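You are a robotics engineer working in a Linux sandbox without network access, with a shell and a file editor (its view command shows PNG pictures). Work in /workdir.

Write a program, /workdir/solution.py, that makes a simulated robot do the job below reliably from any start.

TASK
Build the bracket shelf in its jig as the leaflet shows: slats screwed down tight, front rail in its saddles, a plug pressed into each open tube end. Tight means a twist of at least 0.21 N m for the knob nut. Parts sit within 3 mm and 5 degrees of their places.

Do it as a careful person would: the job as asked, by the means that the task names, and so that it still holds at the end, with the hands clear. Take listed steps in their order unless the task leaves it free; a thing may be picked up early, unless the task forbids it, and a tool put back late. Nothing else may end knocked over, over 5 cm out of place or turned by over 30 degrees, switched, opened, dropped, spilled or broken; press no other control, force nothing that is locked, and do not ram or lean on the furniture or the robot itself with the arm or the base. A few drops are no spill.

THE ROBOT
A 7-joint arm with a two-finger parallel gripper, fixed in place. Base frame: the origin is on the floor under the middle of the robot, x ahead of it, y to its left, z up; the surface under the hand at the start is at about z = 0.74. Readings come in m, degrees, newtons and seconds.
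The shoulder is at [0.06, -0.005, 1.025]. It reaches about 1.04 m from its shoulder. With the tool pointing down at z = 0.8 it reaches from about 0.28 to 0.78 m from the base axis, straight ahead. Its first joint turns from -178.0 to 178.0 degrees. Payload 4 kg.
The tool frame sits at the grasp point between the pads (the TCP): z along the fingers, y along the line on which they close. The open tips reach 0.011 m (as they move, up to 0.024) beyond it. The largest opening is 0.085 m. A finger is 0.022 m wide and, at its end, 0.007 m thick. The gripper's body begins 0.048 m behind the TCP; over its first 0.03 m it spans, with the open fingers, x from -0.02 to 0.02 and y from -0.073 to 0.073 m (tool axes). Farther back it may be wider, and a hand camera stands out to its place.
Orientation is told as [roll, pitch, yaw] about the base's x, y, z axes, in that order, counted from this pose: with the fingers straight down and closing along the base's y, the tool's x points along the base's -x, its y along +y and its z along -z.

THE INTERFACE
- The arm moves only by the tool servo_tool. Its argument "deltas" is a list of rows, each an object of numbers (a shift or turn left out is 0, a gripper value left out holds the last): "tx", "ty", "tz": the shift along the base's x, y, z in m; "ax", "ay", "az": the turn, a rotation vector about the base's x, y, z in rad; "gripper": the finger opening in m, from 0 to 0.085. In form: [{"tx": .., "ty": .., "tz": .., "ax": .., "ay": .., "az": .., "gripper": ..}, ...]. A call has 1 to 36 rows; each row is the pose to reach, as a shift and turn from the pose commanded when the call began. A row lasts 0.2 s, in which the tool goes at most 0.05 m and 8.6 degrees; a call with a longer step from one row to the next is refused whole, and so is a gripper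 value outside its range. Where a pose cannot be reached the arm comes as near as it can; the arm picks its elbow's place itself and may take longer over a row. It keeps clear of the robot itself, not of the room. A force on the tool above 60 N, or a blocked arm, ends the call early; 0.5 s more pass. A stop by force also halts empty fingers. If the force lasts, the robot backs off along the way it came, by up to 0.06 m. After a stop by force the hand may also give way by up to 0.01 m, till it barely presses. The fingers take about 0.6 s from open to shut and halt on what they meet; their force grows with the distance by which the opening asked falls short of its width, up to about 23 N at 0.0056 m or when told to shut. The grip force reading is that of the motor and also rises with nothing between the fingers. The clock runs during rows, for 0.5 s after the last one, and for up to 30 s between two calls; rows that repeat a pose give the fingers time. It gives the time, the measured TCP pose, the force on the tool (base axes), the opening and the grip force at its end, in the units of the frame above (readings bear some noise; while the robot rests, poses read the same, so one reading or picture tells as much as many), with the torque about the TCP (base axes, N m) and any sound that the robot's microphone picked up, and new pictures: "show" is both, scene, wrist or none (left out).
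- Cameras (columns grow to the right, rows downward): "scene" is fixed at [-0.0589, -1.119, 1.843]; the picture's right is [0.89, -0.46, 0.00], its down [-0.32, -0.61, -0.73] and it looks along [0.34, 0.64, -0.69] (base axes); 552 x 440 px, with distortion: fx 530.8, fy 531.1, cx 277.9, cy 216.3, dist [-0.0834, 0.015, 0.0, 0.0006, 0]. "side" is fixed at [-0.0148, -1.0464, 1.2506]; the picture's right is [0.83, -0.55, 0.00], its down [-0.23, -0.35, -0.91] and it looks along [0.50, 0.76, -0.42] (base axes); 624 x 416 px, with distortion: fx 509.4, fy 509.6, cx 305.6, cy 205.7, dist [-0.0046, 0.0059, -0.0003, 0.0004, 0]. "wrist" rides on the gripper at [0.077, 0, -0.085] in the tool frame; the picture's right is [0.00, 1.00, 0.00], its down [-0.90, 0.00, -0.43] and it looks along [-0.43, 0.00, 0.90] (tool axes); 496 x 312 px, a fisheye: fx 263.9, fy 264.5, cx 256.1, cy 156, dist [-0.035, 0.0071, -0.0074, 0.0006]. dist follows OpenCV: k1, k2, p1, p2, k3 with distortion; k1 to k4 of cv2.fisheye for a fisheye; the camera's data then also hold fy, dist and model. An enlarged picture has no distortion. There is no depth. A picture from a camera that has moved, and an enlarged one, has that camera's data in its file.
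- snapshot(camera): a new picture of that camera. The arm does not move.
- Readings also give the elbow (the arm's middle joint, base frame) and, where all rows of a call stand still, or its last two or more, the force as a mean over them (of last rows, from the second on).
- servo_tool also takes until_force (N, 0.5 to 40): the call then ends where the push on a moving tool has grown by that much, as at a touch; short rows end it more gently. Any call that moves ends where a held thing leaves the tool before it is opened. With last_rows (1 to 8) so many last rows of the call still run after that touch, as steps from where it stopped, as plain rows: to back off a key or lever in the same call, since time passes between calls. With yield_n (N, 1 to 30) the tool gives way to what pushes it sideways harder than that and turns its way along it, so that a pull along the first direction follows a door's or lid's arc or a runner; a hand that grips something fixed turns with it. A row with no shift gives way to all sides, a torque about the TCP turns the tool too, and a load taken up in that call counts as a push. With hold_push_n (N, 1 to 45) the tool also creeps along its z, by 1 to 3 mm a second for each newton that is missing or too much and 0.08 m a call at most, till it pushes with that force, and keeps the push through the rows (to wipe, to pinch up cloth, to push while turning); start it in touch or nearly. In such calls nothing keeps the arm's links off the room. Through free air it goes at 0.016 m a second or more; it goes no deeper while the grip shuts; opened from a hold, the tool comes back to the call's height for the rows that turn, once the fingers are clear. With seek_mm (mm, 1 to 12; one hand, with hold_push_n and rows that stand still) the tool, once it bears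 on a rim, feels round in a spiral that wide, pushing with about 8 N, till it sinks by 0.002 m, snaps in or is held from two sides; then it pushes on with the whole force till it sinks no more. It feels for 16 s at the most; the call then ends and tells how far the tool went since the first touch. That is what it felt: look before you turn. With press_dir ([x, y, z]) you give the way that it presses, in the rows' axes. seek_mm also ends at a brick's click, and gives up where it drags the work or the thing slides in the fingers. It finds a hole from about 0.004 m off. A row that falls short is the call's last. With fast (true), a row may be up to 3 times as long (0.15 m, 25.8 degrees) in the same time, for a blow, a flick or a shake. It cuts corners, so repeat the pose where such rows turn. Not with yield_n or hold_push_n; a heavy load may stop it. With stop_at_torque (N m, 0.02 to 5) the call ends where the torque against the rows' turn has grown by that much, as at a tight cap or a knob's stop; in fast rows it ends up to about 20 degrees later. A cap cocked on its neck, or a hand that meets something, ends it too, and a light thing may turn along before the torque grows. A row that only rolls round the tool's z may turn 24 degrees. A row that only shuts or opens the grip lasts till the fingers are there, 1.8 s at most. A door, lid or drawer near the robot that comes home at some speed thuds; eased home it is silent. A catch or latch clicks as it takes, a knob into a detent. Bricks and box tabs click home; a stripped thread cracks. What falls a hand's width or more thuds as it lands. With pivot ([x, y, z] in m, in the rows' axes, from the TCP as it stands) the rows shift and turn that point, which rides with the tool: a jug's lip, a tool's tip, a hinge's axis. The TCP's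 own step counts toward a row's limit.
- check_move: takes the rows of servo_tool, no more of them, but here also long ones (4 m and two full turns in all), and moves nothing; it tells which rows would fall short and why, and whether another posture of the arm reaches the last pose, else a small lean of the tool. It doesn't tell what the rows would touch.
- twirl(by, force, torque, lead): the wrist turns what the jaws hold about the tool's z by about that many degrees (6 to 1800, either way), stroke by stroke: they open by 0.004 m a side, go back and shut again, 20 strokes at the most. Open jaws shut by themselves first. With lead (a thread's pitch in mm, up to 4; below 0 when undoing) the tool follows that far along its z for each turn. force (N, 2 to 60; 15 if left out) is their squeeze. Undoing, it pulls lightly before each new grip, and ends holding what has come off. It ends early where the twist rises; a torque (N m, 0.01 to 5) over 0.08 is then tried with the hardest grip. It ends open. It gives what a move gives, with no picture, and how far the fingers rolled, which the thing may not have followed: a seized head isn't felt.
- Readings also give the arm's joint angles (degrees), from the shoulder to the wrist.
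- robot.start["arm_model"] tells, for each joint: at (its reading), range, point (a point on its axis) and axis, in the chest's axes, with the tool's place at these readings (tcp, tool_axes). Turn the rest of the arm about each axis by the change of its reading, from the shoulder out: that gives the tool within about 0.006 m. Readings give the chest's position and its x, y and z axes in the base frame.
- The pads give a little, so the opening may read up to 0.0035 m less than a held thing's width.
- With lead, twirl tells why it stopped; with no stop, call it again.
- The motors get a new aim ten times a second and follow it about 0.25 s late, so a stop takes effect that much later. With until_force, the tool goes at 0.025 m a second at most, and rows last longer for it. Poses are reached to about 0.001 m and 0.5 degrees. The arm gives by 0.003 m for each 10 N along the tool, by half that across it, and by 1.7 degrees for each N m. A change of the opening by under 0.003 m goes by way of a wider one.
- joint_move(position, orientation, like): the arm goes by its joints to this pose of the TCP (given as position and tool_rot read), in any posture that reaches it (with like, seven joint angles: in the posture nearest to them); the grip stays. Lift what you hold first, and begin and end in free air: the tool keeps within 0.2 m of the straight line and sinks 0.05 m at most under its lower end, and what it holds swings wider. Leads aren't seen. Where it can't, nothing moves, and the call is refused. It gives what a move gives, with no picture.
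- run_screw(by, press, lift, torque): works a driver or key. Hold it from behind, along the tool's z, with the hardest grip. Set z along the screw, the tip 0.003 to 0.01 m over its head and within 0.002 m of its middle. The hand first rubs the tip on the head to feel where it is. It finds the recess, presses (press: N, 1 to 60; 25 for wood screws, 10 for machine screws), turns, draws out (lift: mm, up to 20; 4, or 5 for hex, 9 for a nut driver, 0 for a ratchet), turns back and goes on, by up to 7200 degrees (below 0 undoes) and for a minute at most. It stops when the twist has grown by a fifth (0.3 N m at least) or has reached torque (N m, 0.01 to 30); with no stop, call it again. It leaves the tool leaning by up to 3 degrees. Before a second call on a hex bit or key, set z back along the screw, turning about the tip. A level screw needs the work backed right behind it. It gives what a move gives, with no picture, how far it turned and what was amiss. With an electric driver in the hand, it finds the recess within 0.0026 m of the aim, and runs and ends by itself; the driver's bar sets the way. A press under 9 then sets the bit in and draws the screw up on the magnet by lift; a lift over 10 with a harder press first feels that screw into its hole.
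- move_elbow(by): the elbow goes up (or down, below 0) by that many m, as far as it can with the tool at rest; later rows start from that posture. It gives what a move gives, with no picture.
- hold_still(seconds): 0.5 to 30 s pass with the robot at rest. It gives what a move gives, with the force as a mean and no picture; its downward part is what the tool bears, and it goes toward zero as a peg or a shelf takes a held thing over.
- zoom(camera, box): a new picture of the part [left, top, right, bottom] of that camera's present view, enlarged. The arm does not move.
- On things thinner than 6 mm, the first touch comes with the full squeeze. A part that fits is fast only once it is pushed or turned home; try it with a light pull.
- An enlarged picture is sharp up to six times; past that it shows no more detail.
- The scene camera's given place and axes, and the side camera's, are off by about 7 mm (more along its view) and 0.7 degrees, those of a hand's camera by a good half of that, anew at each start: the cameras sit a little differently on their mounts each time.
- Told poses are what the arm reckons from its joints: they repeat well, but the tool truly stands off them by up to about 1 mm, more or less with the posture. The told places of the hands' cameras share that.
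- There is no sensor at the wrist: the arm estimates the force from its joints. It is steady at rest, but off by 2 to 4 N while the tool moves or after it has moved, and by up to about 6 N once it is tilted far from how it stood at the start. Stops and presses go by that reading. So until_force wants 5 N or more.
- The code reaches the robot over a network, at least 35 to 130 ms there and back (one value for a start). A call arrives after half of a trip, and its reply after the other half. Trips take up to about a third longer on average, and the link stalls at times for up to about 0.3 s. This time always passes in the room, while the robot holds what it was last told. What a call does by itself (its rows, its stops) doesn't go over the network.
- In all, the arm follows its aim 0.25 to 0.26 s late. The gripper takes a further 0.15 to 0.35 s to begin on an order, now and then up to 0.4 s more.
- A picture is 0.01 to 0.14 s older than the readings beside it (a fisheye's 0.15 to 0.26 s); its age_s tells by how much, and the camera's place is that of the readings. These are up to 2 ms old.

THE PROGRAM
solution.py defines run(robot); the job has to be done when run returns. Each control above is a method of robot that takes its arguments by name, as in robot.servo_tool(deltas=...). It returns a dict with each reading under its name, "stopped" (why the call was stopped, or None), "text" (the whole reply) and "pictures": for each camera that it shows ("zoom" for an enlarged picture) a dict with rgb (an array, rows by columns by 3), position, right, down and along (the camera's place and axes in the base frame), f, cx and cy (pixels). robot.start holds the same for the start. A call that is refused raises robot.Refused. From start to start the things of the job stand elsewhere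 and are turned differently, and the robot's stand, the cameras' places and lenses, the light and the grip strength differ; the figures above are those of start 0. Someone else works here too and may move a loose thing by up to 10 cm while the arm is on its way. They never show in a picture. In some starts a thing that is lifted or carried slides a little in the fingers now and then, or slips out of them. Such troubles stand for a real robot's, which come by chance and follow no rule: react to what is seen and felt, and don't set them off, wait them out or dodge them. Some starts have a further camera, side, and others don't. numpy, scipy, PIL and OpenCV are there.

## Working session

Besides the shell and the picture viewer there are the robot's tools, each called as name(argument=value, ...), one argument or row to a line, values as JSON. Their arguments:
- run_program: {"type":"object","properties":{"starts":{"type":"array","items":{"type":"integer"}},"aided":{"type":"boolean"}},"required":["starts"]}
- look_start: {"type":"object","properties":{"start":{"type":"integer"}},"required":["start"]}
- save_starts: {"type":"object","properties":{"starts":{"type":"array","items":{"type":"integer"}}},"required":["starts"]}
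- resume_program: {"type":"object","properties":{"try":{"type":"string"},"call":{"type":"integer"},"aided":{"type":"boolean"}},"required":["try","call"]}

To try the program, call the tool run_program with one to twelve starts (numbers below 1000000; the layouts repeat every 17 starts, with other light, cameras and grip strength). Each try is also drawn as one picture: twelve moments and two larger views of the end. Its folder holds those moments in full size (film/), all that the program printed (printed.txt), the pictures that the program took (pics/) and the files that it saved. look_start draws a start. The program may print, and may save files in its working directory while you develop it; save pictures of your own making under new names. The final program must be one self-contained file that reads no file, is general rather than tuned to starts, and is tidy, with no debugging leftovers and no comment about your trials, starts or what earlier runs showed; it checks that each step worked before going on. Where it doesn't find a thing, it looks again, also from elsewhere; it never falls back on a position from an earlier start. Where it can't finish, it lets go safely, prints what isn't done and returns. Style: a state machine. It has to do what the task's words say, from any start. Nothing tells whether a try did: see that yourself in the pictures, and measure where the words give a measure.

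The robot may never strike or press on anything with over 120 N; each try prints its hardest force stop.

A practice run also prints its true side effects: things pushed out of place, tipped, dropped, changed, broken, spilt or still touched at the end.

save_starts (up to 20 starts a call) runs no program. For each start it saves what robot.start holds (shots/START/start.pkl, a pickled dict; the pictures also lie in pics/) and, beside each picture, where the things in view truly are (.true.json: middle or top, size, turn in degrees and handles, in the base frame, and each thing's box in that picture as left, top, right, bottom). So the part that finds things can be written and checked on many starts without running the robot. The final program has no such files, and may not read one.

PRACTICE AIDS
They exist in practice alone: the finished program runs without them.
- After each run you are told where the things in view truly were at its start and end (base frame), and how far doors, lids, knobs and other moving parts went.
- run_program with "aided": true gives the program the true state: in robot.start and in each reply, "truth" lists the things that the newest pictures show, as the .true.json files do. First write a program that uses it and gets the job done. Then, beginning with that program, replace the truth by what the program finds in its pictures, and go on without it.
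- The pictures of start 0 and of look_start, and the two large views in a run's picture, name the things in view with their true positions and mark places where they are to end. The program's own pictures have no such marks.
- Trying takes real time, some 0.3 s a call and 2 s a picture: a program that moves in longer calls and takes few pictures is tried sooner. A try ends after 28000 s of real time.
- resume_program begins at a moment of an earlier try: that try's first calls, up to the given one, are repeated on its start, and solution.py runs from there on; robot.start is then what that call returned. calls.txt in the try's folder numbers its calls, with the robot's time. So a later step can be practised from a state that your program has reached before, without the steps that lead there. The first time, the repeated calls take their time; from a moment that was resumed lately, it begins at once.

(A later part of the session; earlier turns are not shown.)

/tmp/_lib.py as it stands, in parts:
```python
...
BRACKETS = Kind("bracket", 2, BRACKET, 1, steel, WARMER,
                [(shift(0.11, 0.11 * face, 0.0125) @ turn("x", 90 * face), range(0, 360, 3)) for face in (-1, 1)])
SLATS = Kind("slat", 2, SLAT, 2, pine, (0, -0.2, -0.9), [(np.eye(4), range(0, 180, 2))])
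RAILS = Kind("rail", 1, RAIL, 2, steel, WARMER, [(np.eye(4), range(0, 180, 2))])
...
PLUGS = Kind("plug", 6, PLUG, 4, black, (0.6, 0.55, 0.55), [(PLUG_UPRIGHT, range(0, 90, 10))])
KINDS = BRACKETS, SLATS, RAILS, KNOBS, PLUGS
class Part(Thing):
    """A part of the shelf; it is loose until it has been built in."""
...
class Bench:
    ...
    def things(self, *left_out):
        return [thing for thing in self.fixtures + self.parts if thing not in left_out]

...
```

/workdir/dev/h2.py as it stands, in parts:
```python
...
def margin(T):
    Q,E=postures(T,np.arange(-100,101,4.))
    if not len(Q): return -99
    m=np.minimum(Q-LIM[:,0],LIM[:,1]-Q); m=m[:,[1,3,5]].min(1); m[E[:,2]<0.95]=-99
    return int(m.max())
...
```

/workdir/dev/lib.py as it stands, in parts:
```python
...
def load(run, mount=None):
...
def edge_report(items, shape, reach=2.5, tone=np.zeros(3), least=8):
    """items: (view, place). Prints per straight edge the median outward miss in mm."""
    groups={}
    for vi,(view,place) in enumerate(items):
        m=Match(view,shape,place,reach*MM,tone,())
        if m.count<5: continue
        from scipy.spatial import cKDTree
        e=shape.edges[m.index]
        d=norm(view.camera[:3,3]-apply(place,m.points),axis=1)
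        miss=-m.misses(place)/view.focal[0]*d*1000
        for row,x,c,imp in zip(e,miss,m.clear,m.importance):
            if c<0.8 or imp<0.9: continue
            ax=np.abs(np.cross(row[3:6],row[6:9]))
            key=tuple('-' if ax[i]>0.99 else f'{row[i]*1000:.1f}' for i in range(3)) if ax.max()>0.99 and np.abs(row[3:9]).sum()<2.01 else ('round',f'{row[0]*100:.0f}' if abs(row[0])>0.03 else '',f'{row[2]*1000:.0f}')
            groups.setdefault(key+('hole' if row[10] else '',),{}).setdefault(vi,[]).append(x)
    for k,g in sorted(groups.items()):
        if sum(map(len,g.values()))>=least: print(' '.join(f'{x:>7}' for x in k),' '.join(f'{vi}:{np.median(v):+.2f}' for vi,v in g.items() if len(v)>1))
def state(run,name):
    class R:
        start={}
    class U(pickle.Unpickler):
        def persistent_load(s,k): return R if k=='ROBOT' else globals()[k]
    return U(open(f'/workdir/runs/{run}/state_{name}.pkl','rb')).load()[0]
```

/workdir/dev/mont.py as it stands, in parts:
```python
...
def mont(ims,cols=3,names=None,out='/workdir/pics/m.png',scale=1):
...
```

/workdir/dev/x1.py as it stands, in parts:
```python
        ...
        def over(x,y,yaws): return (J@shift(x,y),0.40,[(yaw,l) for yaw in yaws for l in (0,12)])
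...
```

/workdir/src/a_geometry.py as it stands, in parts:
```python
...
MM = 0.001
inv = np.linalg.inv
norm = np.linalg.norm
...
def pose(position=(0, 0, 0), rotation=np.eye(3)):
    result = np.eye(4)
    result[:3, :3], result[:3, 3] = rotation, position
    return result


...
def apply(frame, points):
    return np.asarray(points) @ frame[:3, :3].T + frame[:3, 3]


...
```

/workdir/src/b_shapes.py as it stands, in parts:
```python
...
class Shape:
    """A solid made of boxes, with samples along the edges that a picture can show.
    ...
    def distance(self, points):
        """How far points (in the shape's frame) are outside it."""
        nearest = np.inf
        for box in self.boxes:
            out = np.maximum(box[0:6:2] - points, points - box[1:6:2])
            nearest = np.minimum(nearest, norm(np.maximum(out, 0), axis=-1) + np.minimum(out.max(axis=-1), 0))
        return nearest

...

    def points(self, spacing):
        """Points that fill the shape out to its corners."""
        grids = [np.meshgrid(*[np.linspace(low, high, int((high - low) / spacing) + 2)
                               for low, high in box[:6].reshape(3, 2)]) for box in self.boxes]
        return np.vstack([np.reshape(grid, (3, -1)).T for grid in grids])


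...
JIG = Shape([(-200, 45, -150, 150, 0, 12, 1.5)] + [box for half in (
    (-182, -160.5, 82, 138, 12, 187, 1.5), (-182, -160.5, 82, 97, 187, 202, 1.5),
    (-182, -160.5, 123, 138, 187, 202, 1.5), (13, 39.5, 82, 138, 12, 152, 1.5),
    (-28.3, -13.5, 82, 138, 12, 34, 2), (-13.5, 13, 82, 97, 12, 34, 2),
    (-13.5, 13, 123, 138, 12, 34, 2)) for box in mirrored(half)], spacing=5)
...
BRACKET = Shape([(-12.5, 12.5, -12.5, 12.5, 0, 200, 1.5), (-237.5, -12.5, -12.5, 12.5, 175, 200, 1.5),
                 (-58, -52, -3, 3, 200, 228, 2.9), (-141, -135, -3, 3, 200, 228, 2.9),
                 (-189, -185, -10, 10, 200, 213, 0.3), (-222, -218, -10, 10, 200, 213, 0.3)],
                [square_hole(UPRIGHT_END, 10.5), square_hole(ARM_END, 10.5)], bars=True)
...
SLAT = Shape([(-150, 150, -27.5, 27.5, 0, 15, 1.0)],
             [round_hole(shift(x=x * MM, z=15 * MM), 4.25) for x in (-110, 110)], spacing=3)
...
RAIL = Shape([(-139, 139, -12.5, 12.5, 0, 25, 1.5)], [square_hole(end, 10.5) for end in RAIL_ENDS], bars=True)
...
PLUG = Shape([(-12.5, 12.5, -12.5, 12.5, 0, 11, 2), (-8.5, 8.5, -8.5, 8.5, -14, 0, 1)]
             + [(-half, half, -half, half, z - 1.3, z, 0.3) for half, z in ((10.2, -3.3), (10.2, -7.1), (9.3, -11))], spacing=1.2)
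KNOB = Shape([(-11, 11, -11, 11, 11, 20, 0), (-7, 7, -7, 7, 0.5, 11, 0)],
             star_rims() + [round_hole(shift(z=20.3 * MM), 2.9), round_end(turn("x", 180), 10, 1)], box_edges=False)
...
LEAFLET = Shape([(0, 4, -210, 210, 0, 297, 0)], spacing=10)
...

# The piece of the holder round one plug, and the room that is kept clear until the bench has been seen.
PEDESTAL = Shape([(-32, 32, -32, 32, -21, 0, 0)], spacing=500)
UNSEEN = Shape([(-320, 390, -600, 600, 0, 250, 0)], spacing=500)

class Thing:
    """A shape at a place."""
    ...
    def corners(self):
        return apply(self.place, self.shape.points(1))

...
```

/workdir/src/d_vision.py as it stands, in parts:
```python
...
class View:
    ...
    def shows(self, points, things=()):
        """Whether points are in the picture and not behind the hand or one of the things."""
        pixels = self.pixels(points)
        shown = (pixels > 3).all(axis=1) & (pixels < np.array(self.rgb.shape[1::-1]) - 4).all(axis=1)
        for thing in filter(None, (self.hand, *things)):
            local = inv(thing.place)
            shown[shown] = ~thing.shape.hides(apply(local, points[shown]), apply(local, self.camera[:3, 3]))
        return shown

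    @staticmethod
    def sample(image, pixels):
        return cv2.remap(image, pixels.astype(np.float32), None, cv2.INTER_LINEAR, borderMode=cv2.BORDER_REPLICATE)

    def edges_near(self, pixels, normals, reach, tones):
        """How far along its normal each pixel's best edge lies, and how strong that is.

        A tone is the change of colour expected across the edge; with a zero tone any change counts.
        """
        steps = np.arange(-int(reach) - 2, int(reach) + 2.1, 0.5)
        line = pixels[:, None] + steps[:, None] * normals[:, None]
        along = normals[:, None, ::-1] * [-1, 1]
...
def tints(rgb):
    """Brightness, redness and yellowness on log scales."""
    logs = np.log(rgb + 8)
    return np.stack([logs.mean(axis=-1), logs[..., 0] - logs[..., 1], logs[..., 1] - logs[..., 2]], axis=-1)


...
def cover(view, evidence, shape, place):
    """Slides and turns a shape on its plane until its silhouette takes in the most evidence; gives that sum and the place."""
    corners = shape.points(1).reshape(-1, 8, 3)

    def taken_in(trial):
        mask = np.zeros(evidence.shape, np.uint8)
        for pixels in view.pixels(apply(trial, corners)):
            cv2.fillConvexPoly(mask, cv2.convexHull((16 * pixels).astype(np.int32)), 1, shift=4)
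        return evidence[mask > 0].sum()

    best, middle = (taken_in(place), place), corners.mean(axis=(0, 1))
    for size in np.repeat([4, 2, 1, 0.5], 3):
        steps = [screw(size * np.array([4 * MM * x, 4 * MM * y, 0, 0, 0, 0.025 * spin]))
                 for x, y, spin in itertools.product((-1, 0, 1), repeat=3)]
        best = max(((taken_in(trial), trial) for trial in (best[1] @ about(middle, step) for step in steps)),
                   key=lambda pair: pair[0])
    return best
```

View /workdir/pics/m.png

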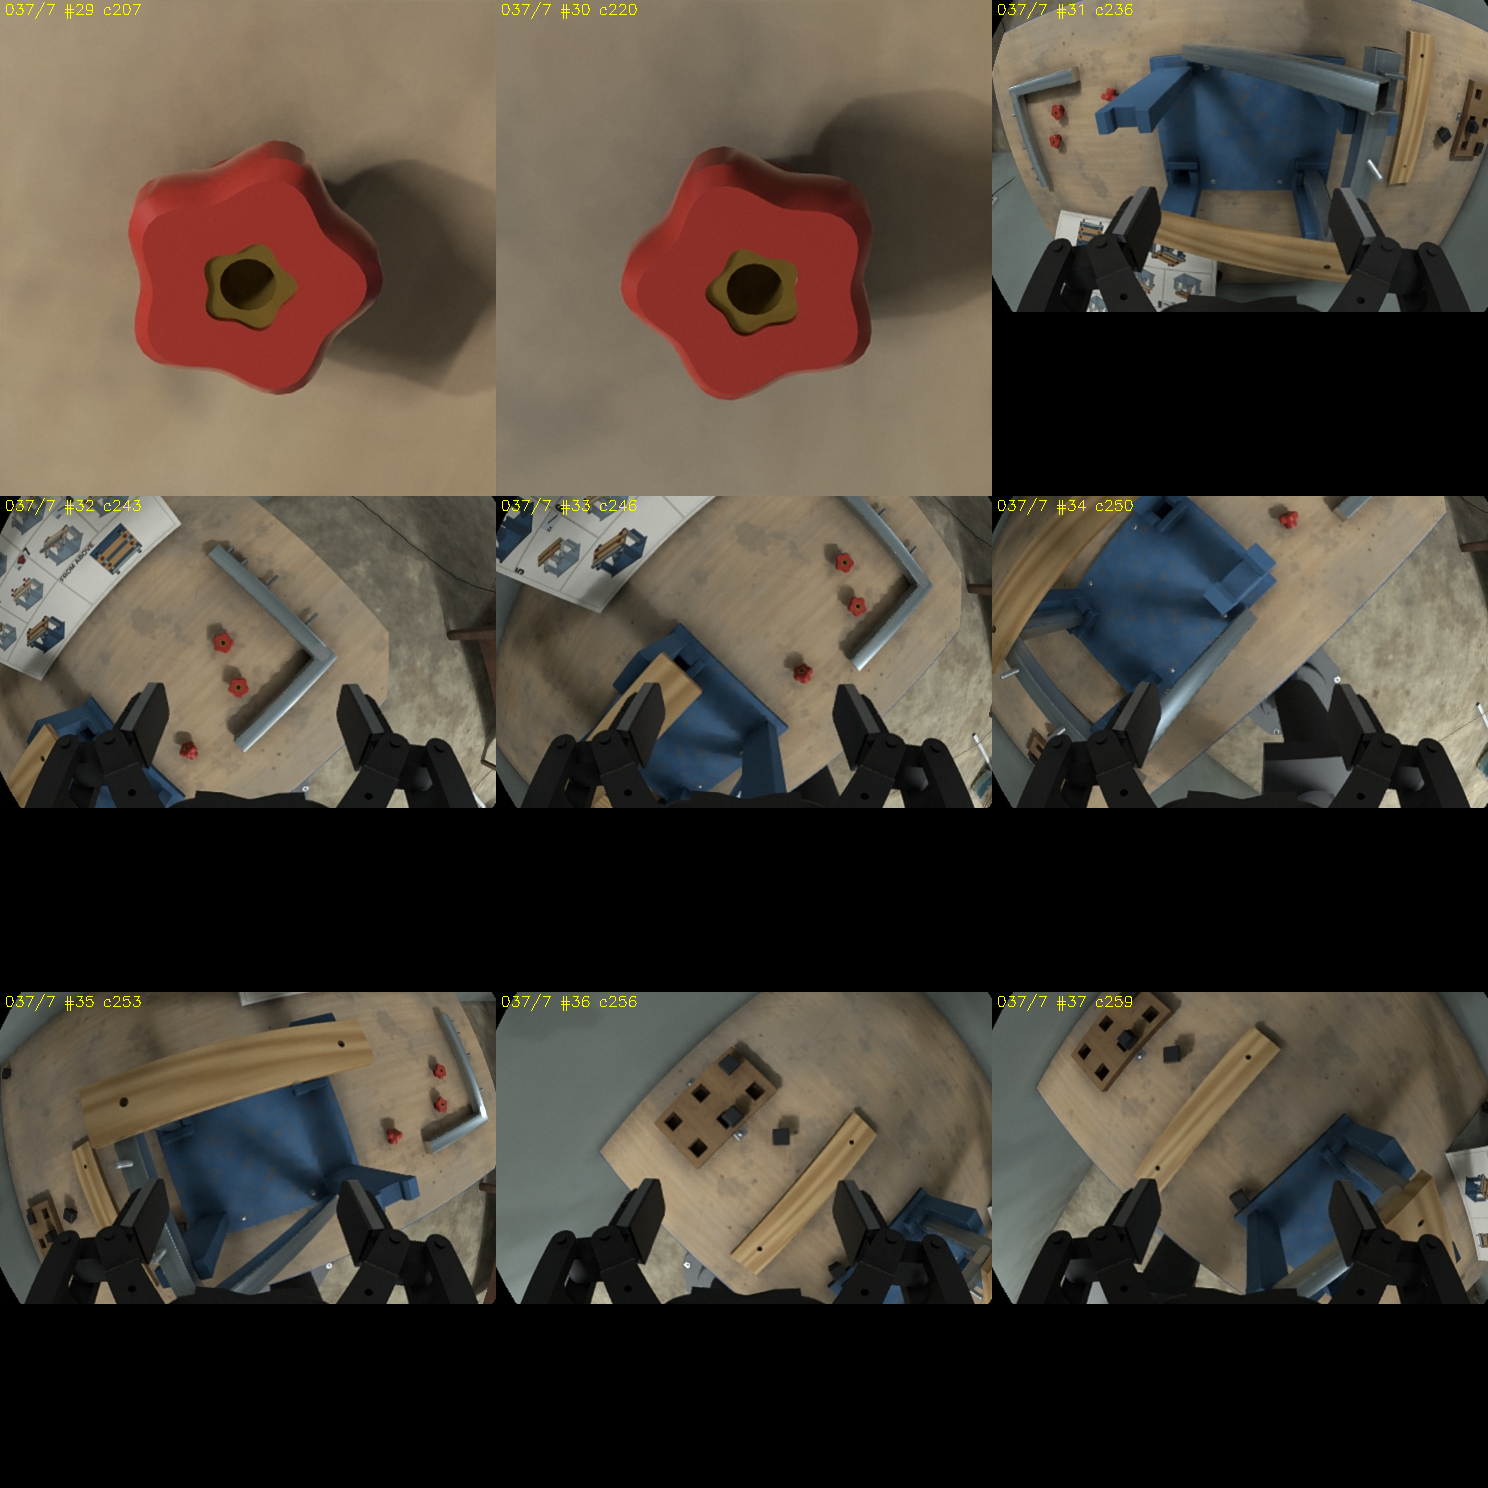

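```bash
cd /workdir; python3 - <<'E'
def sub(p,*pairs):
    s=open(p).read()
    for a,b in pairs:
        assert s.count(a)==1,(p,a,s.count(a)); s=s.replace(a,b)
    open(p,'w').write(s)
open('dev/sub.py','w').write('''def sub(p,*pairs):
    p='/workdir/src/'+p; s=open(p).read()
    for a,b in pairs:
        assert s.count(a)==1,(p,a,s.count(a)); s=s.replace(a,b)
    open(p,'w').write(s)
''')
sub('src/b_shapes.py',('''    def points(self, spacing):
        """Points that fill the shape out to its corners."""
        grids = [np.meshgrid(*[np.linspace(low, high, int((high - low) / spacing) + 2)
                               for low, high in box[:6].reshape(3, 2)]) for box in self.boxes]
        return np.vstack([np.reshape(grid, (3, -1)).T for grid in grids])
''','''    def pieces(self, spacing):
        """For each box, points that fill it out to its corners."""
        grids = [np.meshgrid(*[np.linspace(low, high, int((high - low) / spacing) + 2)
                               for low, high in box[:6].reshape(3, 2)]) for box in self.boxes]
        return [np.reshape(grid, (3, -1)).T for grid in grids]

    def points(self, spacing):
        return np.vstack(self.pieces(spacing))

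    def core(self, depth):
        """About a hundred points that lie that deep under its edges."""
        edges = self.edges[self.edges[:, 10] == 0]
        edges = edges[::len(edges) // 100 + 1]
        return edges[:, :3] - (depth + 0.3 * edges[:, 9:10]) * (edges[:, 3:6] + edges[:, 6:9])
'''))
sub('src/d_vision.py',('''    @staticmethod
    def sample(image, pixels):
        return cv2.remap(image, pixels.astype(np.float32), None, cv2.INTER_LINEAR, borderMode=cv2.BORDER_REPLICATE)
''','''    def silhouette(self, things, spacing=0.04, margin=0):
        """The pixels that the things cover, with a margin."""
        mask = np.zeros(self.rgb.shape[:2], np.uint8)
        for thing in things:
            for piece in thing.shape.pieces(spacing):
                pixels = np.clip(self.pixels(apply(thing.place, piece)), -9999, 9999)
                cv2.fillConvexPoly(mask, cv2.convexHull((16 * pixels).astype(np.int32)), 1, shift=4)
        return cv2.dilate(mask, np.ones((2 * margin + 1,) * 2)) > 0

    @staticmethod
    def sample(image, pixels, border=cv2.BORDER_REPLICATE):
        return cv2.remap(image, pixels.astype(np.float32), None, cv2.INTER_LINEAR, borderMode=border)
'''),('''    corners = shape.points(1).reshape(-1, 8, 3)

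    def taken_in(trial):
        mask = np.zeros(evidence.shape, np.uint8)
        for pixels in view.pixels(apply(trial, corners)):
            cv2.fillConvexPoly(mask, cv2.convexHull((16 * pixels).astype(np.int32)), 1, shift=4)
        return evidence[mask > 0].sum()

    best, middle = (taken_in(place), place), corners.mean(axis=(0, 1))
''','''    def taken_in(trial):
        return evidence[view.silhouette([Thing(shape, trial)], spacing=1)].sum()

    best, middle = (taken_in(place), place), shape.points(1).mean(axis=0)
'''))
s=open('src/d_vision.py').read().rstrip('\n')+'''


def support(views, evidences, points):
    """How well the evidence in the views (-1 to 1) bears out that a part is at each of some rows of points."""
    total = weight = 0
    for view, evidence in zip(views, evidences):
        found = view.sample(evidence, view.pixels(points), cv2.BORDER_CONSTANT)
        found = np.where(found < 0, 2 * found, found)
        total, weight = total + found, weight + np.abs(found)
    return total / (weight + 1)


class Hull:
    """A block of space, with the support for a part being at each point of it."""

    def __init__(self, views, evidences, frame, low, high, cell, things):
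        self.frame, self.low, self.cell = frame, np.asarray(low), cell
        self.grid = np.stack(np.meshgrid(*map(np.arange, low, high, [cell] * 3), indexing="ij"), axis=-1)
        self.values = np.array([support(views, evidences, apply(frame, layer)) for layer in self.grid])
        for thing in things:
            likely = self.values > 0
            self.values[likely] -= thing.shape.distance(apply(inv(thing.place) @ frame, self.grid[likely])) < -MM
        self.random = np.random.default_rng(0)

    def scores(self, core, middles, turns):
        cells = (core @ turns.as_matrix().transpose(0, 2, 1) + middles[:, None] - self.low) / self.cell
        return map_coordinates(self.values, cells.reshape(-1, 3).T, order=1, cval=-1).reshape(len(middles), -1).mean(axis=1)

    def search(self, shape, depth, count=1500):
        """Places, however turned, at which a shape lies best within the supported space; with their scores, best first."""
        core = shape.core(depth)
        centre = core.mean(axis=0)
        core, random = core - centre, self.random
        size = norm(core, axis=1).max()
        seeds = np.argsort(self.values, axis=None)[-count:]
        turns = Rotation.random(count, random_state=random)
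        middles = self.grid.reshape(-1, 3)[seeds] - turns.apply(0.8 * random.choice(core, count))
        scores = np.full(count, -np.inf)
        for number, reach in enumerate(np.geomspace(0.4 * size, 0.25 * self.cell, 90)):
            if number % 15 == 14:
                kept = np.resize(np.argsort(-scores)[:len(scores) // 2], int(0.75 * len(scores)))
                middles, turns, scores = middles[kept], turns[kept], scores[kept]
            moves = random.normal(0, reach, (len(scores), 6)) * (random.random((len(scores), 6)) < 0.4)
            moves[:, 3:] /= 0.002 + np.sqrt(size ** 2 - np.abs(core).max(axis=0) ** 2)
            pivots = random.choice(core, len(scores))
            tried_turns = turns * Rotation.from_rotvec(moves[:, 3:])
            tried_middles = middles + turns.apply(moves[:, :3] + pivots) - tried_turns.apply(pivots)
            tried = self.scores(core, tried_middles, tried_turns)
            better = tried > scores
            middles[better], turns[better], scores[better] = tried_middles[better], tried_turns[better], tried[better]
        return [(scores[i], self.frame @ pose(middles[i], turns[i].as_matrix()) @ pose(-centre)) for i in np.argsort(-scores)]
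'''
open('src/d_vision.py','w').write(s+'\n\n')
sub('src/a_geometry.py',("from scipy.spatial","from scipy.ndimage import map_coordinates\nfrom scipy.spatial"))
E
python3 -c "import scipy;print(scipy.__version__)"
cat > dev/t.py <<'E'
exec(open('/workdir/dev/lib.py').read())
TRUE={'037_start6':dict(t=37,knob=[(628,122,750),(824,244,753),(258,-214,750)],plug=[(665,93,752),(248,136,752),(534,231,752),(797,36,752),(723,37,752)],slat=[(402,177,747)],rail=[(313,-55,972)]),
'037_start7':dict(t=31,knob=[(136,-533,752)],plug=[(623,-136,752),(402,-237,752),(652,-65,772),(575,-756,755),(1018,-311,752)],slat=[(387,-477,932)],rail=[(260,-323,866)],bracket=[(57,-710,752),(399,-316,866)]),
'037_start8':dict(t=26,knob=[(201,-266,753),(-20,-433,750)],plug=[(296,-675,752),(843,-299,752),(905,-206,752),(315,-118,752)],slat=[(355,-439,933)],rail=[(180,-222,752)],bracket=[(-30,-667,752),(363,-281,866)]),
'037_start10':dict(t=38,knob=[(173,-553,750)],plug=[(653,-604,752),(351,-142,752),(689,39,772),(688,-621,752),(198,-543,752)],rail=[(254,-260,972)],bracket=[(398,-246,866),(242,-401,866)])}
POCKET=Shape([(-11,11,-11,11,-1,0,0)],spacing=500)
def evidence(b,view,kind,known):
    e=kind.cue(tints(view.rgb)-b.wood).astype(np.float32)
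    alike=[t for t in known if getattr(t,'kind',kind).cue is kind.cue and t not in (b.jig,b.top,b.walls) and t.shape is not PEDESTAL]
    if kind is PLUGS: alike+=[Thing(POCKET,t.place) for t in known if t.shape is PEDESTAL]
    e[(e>0)&(view.silhouette(alike,margin=2)|~view.silhouette([b.top]))]=0
    e[(e<0)&view.silhouette([Thing(POSTS,b.jig.place)]+[t for t in known if t not in (b.jig,b.top,b.walls) and t.corners[:,2].max()>0.8],margin=1)]=0
    e[view.silhouette([view.hand],margin=3)]=0
    return e
POSTS=Shape(JIG.boxes[1:]/MM,spacing=500)
if __name__=='__main__':
  ims=[];names=[]
  for run,T in TRUE.items():
    job=state(run,'end'); b=job.bench; V=load(run)[T['t']:]; J=b.jig.place
    for kind in KINDS:
        if kind.name not in T: continue
        tr=np.array(T[kind.name])*MM
        known=[t for t in b.things() if not(getattr(t,'kind',None) is kind and (kind in(RAILS,SLATS) and not any(norm(t.middle-p.middle)<1e-6 and p.loose and kind is SLATS and norm(tr-t.middle,axis=1).min()>0.05 for p in b.parts) or norm(tr-t.middle,axis=1).min()<0.04))]
        for n in range(len(tr)+1):
            t0=time.time(); E=[evidence(b,v,kind,known) for v in V]
            h=Hull(V,E,J,(-0.33,-0.6,0),(0.39,0.6,0.28),0.007,[k for k in known if k not in (b.top,b.walls)]); t1=time.time()
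            s,p=h.search(kind.shape,0.004)[0]; part=Part(kind,p); known.append(part)
            d=norm(tr-part.middle,axis=1)
            print(run[4:],kind.name,round(s,2),((inv(J)@pose(part.middle))[:3,3]*1000).round(),'err',round(d.min()*1000),'tilt',round(np.degrees(np.arccos(p[2,2]))),f'{t1-t0:.1f}s {time.time()-t1:.1f}s')
E
timeout 570 python3 dev/t.py
```

```text
1.16.1
start6 slat 0.73 [-131.    3.  202.] err 299 tilt 53 0.6s 0.5s
start6 slat 0.61 [-116.  230.    7.] err 1 tilt 2 0.6s 0.5s
start6 rail 0.48 [-182.   49.  157.] err 94 tilt 54 0.6s 0.5s
start6 rail 0.15 [331. 354.  63.] err 666 tilt 132 0.6s 0.5s
start6 knob 0.68 [111. 174.  10.] err 1 tilt 101 0.5s 0.4s
start6 knob 0.6 [306. 294.  14.] err 3 tilt 151 0.5s 0.4s
start6 knob 0.55 [-262. -162.    9.] err 2 tilt 120 0.5s 0.4s
start6 knob 0.0 [222. 546. 221.] err 334 tilt 63 0.5s 0.4s
start6 plug 0.6 [-182. -100.  229.] err 372 tilt 60 0.6s 0.4s
start6 plug 0.59 [ 16. 284.  14.] err 1 tilt 169 0.6s 0.4s
start6 plug 0.58 [  5. 135. 107.] err 171 tilt 15 0.6s 0.4s
start6 plug 0.51 [-198.   12.  209.] err 274 tilt 91 0.6s 0.4s
start6 plug 0.5 [145. 147.  10.] err 3 tilt 167 0.6s 0.4s
start6 plug 0.49 [-183.   71.  147.] err 199 tilt 32 0.6s 0.4s
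start7 bracket 0.25 [-113.  106.  143.] err 18 tilt 5 0.5s 0.5s
start7 bracket 0.16 [346. 290.  84.] err 495 tilt 65 0.5s 0.5s
start7 bracket 0.14 [-179.   50.  113.] err 90 tilt 62 0.5s 0.5s
start7 slat 0.52 [ -8.  -1. 172.] err 22 tilt 137 0.5s 0.5s
start7 slat 0.15 [  9.  17. 188.] err 33 tilt 49 0.4s 0.5s
start7 rail 0.46 [-208.    4.  128.] err 4 tilt 58 0.4s 0.5s
start7 rail 0.23 [364. 213.  33.] err 613 tilt 45 0.5s 0.5s
start7 knob 0.77 [-146. -230.   14.] err 2 tilt 86 0.4s 0.4s
start7 knob 0.0 [233. 505. 101.] err 831 tilt 28 0.4s 0.4s
start7 plug 0.58 [-168.  169.   22.] err 11 tilt 30 0.5s 0.4s
start7 plug 0.58 [ -8. 137. 163.] err 222 tilt 142 0.5s 0.4s
start7 plug 0.55 [-84. 400.  13.] err 5 tilt 165 0.5s 0.4s
start7 plug 0.5 [239. -85.  15.] err 84 tilt 103 0.5s 0.4s
start7 plug 0.47 [283. -86.  18.] err 41 tilt 50 0.5s 0.4s
start7 plug 0.44 [-37. 131. 158.] err 200 tilt 160 0.5s 0.4s
start8 bracket 0.33 [-109.  117.  132.] err 9 tilt 72 0.5s 0.5s
start8 bracket 0.35 [-280.   15.  116.] err 193 tilt 175 0.5s 0.5s
start8 bracket 0.09 [306. 303. 113.] err 461 tilt 140 0.5s 0.5s
start8 slat 0.64 [ 57. -18. 121.] err 98 tilt 147 0.5s 0.5s
start8 slat 0.54 [ 53. -58. 150.] err 89 tilt 141 0.5s 0.5s
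start8 rail 0.48 [-285.   22.   17.] err 5 tilt 73 0.5s 0.5s
start8 rail 0.14 [280. 399.  97.] err 683 tilt 142 0.5s 0.5s
start8 knob 0.73 [-242.    7.   11.] err 5 tilt 82 0.4s 0.4s
start8 knob 0.56 [-273. -267.   10.] err 3 tilt 115 0.4s 0.4s
start8 knob 0.0 [  43. -324.  241.] err 398 tilt 43 0.4s 0.4s
start8 plug 0.67 [ -7. 136. 158.] err 299 tilt 31 0.5s 0.5s
start8 plug 0.56 [ 119. -215.   11.] err 1 tilt 154 0.5s 0.4s
start8 plug 0.55 [241. 434.  12.] err 4 tilt 136 0.5s 0.4s
start8 plug 0.53 [135.  -3. 151.] err 254 tilt 121 0.5s 0.5s
start8 plug 0.46 [-264.  189.   15.] err 5 tilt 164 0.5s 0.4s
start10 bracket 0.19 [-103.  106.  120.] err 13 tilt 14 0.6s 0.5s
start10 bracket 0.21 [-117. -106.  115.] err 12 tilt 8 0.6s 0.5s
start10 bracket 0.17 [329.  12. 105.] err 453 tilt 135 0.6s 0.5s
start10 rail 0.47 [-192.   14.   43.] err 190 tilt 29 0.6s 0.5s
start10 rail 0.26 [-207.    7.  231.] err 9 tilt 104 0.6s 0.5s
start10 knob 0.68 [ -55. -266.   10.] err 1 tilt 77 0.5s 0.4s
start10 knob 0.0 [364. 488. 258.] err 898 tilt 68 0.5s 0.4s
start10 plug 0.65 [ 275. -155.   20.] err 198 tilt 31 0.6s 0.5s
start10 plug 0.65 [357.  48.  21.] err 10 tilt 43 0.6s 0.5s
start10 plug 0.63 [ 237. -133.    9.] err 190 tilt 87 0.6s 0.4s
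start10 plug 0.54 [  19. -100.  163.] err 217 tilt 84 0.6s 0.4s
start10 plug 0.53 [-184. -102.  228.] err 292 tilt 56 0.7s 0.5s
start10 plug 0.55 [-218.  151.   11.] err 3 tilt 166 0.7s 0.5s
```

```bash
cd /workdir; cat > dev/t1.py <<'E'
__name__='x'; exec(open('/workdir/dev/t.py').read())
ims=[]
for run,ids in (('037_start10',(0,3)),('037_start8',(4,)),('037_start6',(5,))):
    job=state(run,'end'); b=job.bench; V=load(run)[TRUE[run]['t']:]
    for i in ids:
        v=V[i]; ims.append(v.picture['rgb'])
        for kind in (RAILS,PLUGS):
            e=kind.cue(tints(v.rgb)-b.wood); ims.append(np.repeat(((e+1)*127).astype(np.uint8)[...,None],3,2))
mont(ims,3)
E
python3 dev/t1.py
```

```text
(no output)
```

View /workdir/pics/m.png

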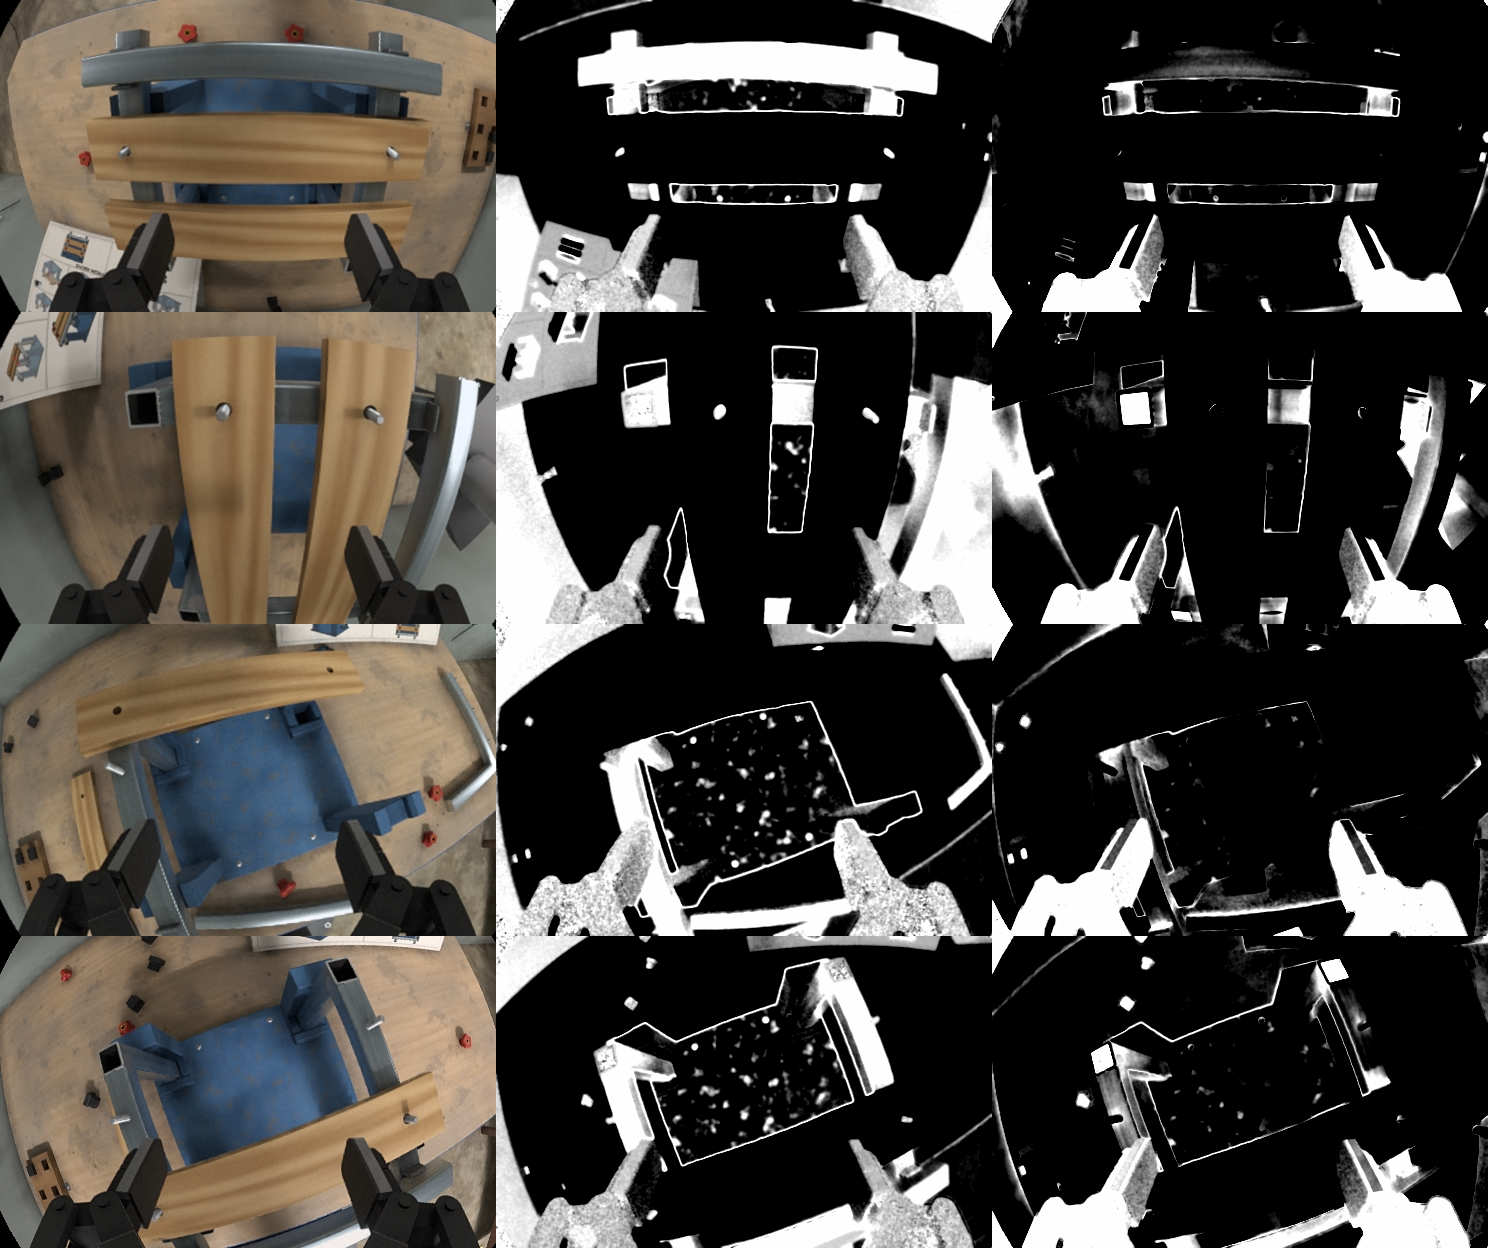

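```bash
cd /workdir; cat > /tmp/e.py <<'E'
exec(open('/workdir/dev/sub.py').read())
# ---- vision: depth-aware support
sub('d_vision.py',('''def support(views, evidences, points):
    """How well the evidence in the views (-1 to 1) bears out that a part is at each of some rows of points."""
    total = weight = 0
    for view, evidence in zip(views, evidences):
        found = view.sample(evidence, view.pixels(points), cv2.BORDER_CONSTANT)
        found = np.where(found < 0, 2 * found, found)
        total, weight = total + found, weight + np.abs(found)
    return total / (weight + 1)
''','''def support(views, evidences, points, things):
    """How well the views' evidence (-1 to 1 for each pixel) bears out that a part is at each of some points."""
    found = np.array([map_coordinates(evidence, view.pixels(points).T[::-1], order=1) for view, evidence in zip(views, evidences)])
    likely = (found > 0).sum(axis=0) >= min(2, len(views) - 1)
    for view, row in zip(views, found):
        row[likely] *= view.shows(points[likely], things)
    found[found < 0] *= 2
    inside = np.zeros(len(points))
    for thing in things:
        inside[likely] += thing.shape.distance(apply(inv(thing.place), points[likely])) < -2 * MM
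    return np.where(likely, found.sum(axis=0) / (np.abs(found).sum(axis=0) + 1) - 0.3 * inside, np.clip(found.min(axis=0), -0.7, 0))
'''),('''        self.values = np.array([support(views, evidences, apply(frame, layer)) for layer in self.grid])
        for thing in things:
            likely = self.values > 0
            self.values[likely] -= thing.shape.distance(apply(inv(thing.place) @ frame, self.grid[likely])) < -MM
''','''        slabs = np.array_split(apply(frame, self.grid.reshape(-1, 3)), 10)
        self.values = np.concatenate([support(views, evidences, slab, things) for slab in slabs]).reshape(self.grid.shape[:3])
'''),('''    def sample(image, pixels, border=cv2.BORDER_REPLICATE):
        return cv2.remap(image, pixels.astype(np.float32), None, cv2.INTER_LINEAR, borderMode=border)
''','''    def sample(image, pixels):
        return cv2.remap(image, pixels.astype(np.float32), None, cv2.INTER_LINEAR, borderMode=cv2.BORDER_REPLICATE)
'''),('''    def scores(self, core, middles, turns):''','''    def clear(self, thing):
        """Takes the space round a thing out of the search."""
        self.values[thing.shape.distance(apply(inv(thing.place) @ self.frame, self.grid)) < 0.012] = -0.3

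    def scores(self, core, middles, turns):'''))
sub('b_shapes.py',('''# The piece of the holder round one plug, and the room that is kept clear until the bench has been seen.
PEDESTAL = Shape([(-32, 32, -32, 32, -21, 0, 0)], spacing=500)
''','''# The piece of the holder round one plug, and the dark pocket that the plug leaves in it.
PEDESTAL = Shape([(-32, 32, -32, 32, -21, 0, 0)], spacing=500)
POCKET = Shape([(-10, 10, -10, 10, -1, 0, 0)], spacing=500)

# The room that is kept clear while the bench is looked over.
'''))
E
python3 /tmp/e.py
python3 - <<'E'
s=open('/workdir/dev/t.py').read()
a=s.index("POCKET=Shape"); b=s.index("if __name__")
s=s[:a]+'''LOOK=({BRACKET,RAIL,PLUG,LEAFLET,POCKET},{SLAT},{KNOB})
def evidence(b,view,kind,known):
    e=kind.cue(tints(view.rgb)-b.wood)
    g=next(g for g in LOOK if kind.shape in g)
    alike=[t for t in known if t.shape in g]
    if kind is PLUGS: alike+=[Thing(POCKET,t.place) for t in known if t.shape is PEDESTAL]
    e[(e>0)&(view.silhouette(alike,margin=1)|~view.silhouette([b.top]))]=0
    return e
'''+s[b:]
s=s.replace("for n in range(len(tr)+1):\n            t0=time.time(); E=","t0=time.time(); E=").replace("            h=Hull","        h=Hull").replace("            s,p=h.search(kind.shape,0.004)[0]; part=Part(kind,p); known.append(part)","        for n in range(len(tr)+1):\n            s,p=h.search(kind.shape,0.004)[0]; part=Part(kind,p); h.clear(part)")
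s=s.replace("f'{t1-t0:.1f}s {time.time()-t1:.1f}s'","f'{t1-t0:.1f}s'")
s=s.replace("kind is SLATS and norm","kind is SLATS and norm").replace("        t0=time.time()","        known+=[p for p in b.parts if kind is SLATS and p.kind is SLATS and not p.loose and p not in known and run=='037_start6']\n        t0=time.time()")
open('/workdir/dev/t.py','w').write(s)
E
timeout 570 python3 dev/t.py
```

```text
start6 slat 0.59 [-113.  228.    8.] err 4 tilt 9 1.0s
start6 slat 0.11 [-159.  224.   52.] err 63 tilt 87 1.0s
start6 rail 0.26 [-181.   49.  166.] err 87 tilt 130 1.9s
start6 rail 0.14 [-204.   -3.  239.] err 7 tilt 100 1.9s
start6 knob 0.67 [110. 174.  10.] err 1 tilt 97 0.6s
start6 knob 0.59 [305. 294.  15.] err 3 tilt 152 0.6s
start6 knob 0.54 [-259. -160.   10.] err 2 tilt 100 0.6s
start6 knob 0.0 [241. 177. 253.] err 275 tilt 113 0.6s
start6 plug 0.56 [ 16. 282.  14.] err 2 tilt 175 1.4s
start6 plug 0.47 [147. 147.  11.] err 2 tilt 169 1.4s
start6 plug 0.3 [278.  82.  12.] err 7 tilt 111 1.4s
start6 plug 0.3 [202.  84.  19.] err 9 tilt 62 1.4s
start6 plug 0.24 [-266.  189.   11.] err 4 tilt 154 1.4s
start6 plug 0.2 [343. 121.  37.] err 75 tilt 69 1.4s
start7 bracket 0.12 [-204.  138.  188.] err 114 tilt 44 2.2s
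start7 bracket 0.06 [345. 199.  92.] err 468 tilt 58 2.2s
start7 bracket 0.03 [332.  48.  96.] err 450 tilt 143 2.2s
start7 slat 0.38 [-11.  -5. 175.] err 18 tilt 132 0.9s
start7 slat 0.08 [ 24. -36. 151.] err 57 tilt 63 0.9s
start7 rail 0.45 [-207.    9.  121.] err 5 tilt 129 1.5s
start7 rail 0.14 [368. 237.  29.] err 626 tilt 42 1.5s
start7 knob 0.74 [-147. -230.   14.] err 2 tilt 88 0.5s
start7 knob 0.0 [ 266. -293.  239.] err 473 tilt 125 0.5s
start7 plug 0.55 [-85. 399.  13.] err 5 tilt 167 1.4s
start7 plug 0.44 [-168.  170.   24.] err 13 tilt 29 1.4s
start7 plug 0.36 [323. 551.  15.] err 5 tilt 85 1.4s
start7 plug 0.31 [302. 522.  35.] err 43 tilt 94 1.4s
start7 plug 0.29 [-146.  189.  103.] err 97 tilt 111 1.4s
start7 plug 0.26 [278. 488.  61.] err 92 tilt 14 1.4s
start8 bracket 0.2 [-282.   18.  120.] err 193 tilt 173 1.3s
start8 bracket 0.14 [-212.  131.  171.] err 111 tilt 37 1.3s
start8 bracket 0.07 [292. 344. 114.] err 468 tilt 81 1.3s
start8 slat 0.48 [-25.  -4. 198.] err 19 tilt 59 1.1s
start8 slat 0.37 [ 66. -24. 110.] err 112 tilt 34 1.1s
start8 rail 0.52 [-285.   24.   12.] err 2 tilt 16 0.9s
start8 rail 0.19 [-283.    0.   49.] err 44 tilt 175 0.9s
start8 knob 0.72 [-243.    7.   11.] err 6 tilt 90 0.4s
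start8 knob 0.5 [-274. -269.    9.] err 2 tilt 109 0.4s
start8 knob 0.2 [-235.   -2.   51.] err 39 tilt 74 0.4s
start8 plug 0.53 [239. 438.  11.] err 2 tilt 136 0.8s
start8 plug 0.44 [-261.  196.   12.] err 4 tilt 140 0.8s
start8 plug 0.35 [ 121. -214.   13.] err 3 tilt 80 0.8s
start8 plug 0.33 [222. 546.  16.] err 5 tilt 70 0.8s
start8 plug 0.19 [202. 519.  36.] err 39 tilt 56 0.8s
start10 bracket 0.07 [348.  66. 130.] err 464 tilt 157 2.0s
start10 bracket 0.03 [222. -31. 144.] err 346 tilt 124 2.0s
start10 bracket 0.04 [334. 208. 100.] err 459 tilt 143 2.0s
start10 rail 0.21 [-192.   15.   45.] err 188 tilt 122 1.6s
start10 rail 0.11 [354. 286.  39.] err 658 tilt 56 1.6s
start10 knob 0.66 [ -53. -267.   10.] err 2 tilt 93 0.6s
start10 knob 0.0 [259. -71. 228.] err 429 tilt 15 0.6s
start10 plug 0.65 [ 261. -147.   22.] err 194 tilt 171 1.2s
start10 plug 0.62 [355.  47.  21.] err 10 tilt 34 1.2s
start10 plug 0.56 [ 227. -131.   10.] err 193 tilt 166 1.2s
start10 plug 0.51 [-217.  148.   10.] err 5 tilt 174 1.2s
start10 plug 0.51 [ 285. -172.    9.] err 212 tilt 82 1.2s
start10 plug 0.47 [ 256. -130.   55.] err 184 tilt 80 1.2s
```

```bash
cd /workdir; cat > dev/t1.py <<'E'
__name__='x'; exec(open('/workdir/dev/t.py').read())
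ims=[]
for run,kind,n in (('037_start10',RAILS,0),('037_start6',BRACKETS,0),('037_start7',BRACKETS,1)):
    job=state(run,'end'); b=job.bench; V=load(run)[TRUE[run]['t']:]
    part=[p for p in b.parts if p.kind is kind][n]
    if run[-1]=='7': part=job.steps[0].part
    known=b.things(part); pts=apply(part.place,kind.shape.core(0.004))
    E=[evidence(b,v,kind,known) for v in V]; print(run,kind.name,support(V,E,pts,[k for k in known if k not in(b.top,b.walls)]).mean())
    for i,(v,e) in enumerate(zip(V,E)):
        s=v.shows(pts,known); px=v.pixels(pts); f=map_coordinates(e,px.T[::-1],order=1)
        print('  ',i,s.sum(),'pos',(f[s]>0.3).sum(),'neg',(f[s]<-0.3).sum())
        if (f[s]<-0.3).sum()>12 and len(ims)<6:
            im=v.picture['rgb'].copy()
            for u,x in zip(px[s].round().astype(int),f[s]): cv2.circle(im,tuple(map(int,u)),1,(0,255,0) if x>0.3 else (255,0,0) if x<-0.3 else (255,255,0),-1)
            ims.append(im)
mont(ims,3)
E
python3 dev/t1.py
```

```text
037_start10 rail 0.021866270263512337
   0 94 pos 67 neg 5
   1 0 pos 0 neg 0
   2 0 pos 0 neg 0
   3 51 pos 0 neg 5
   4 51 pos 37 neg 2
   5 42 pos 22 neg 3
   6 0 pos 0 neg 0
   7 15 pos 0 neg 4
   8 23 pos 0 neg 15
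037_start6 bracket 0.05274716635765438
   0 36 pos 22 neg 4
   1 0 pos 0 neg 0
   2 0 pos 0 neg 0
   3 44 pos 26 neg 7
   4 0 pos 0 neg 0
   5 55 pos 39 neg 5
   6 27 pos 7 neg 12
   7 59 pos 33 neg 14
   8 70 pos 51 neg 7
037_start7 bracket 0.18129754468990367
   0 64 pos 52 neg 7
   1 0 pos 0 neg 0
   2 0 pos 0 neg 0
   3 57 pos 38 neg 13
   4 51 pos 27 neg 22
   5 14 pos 7 neg 3
   6 39 pos 22 neg 8
```

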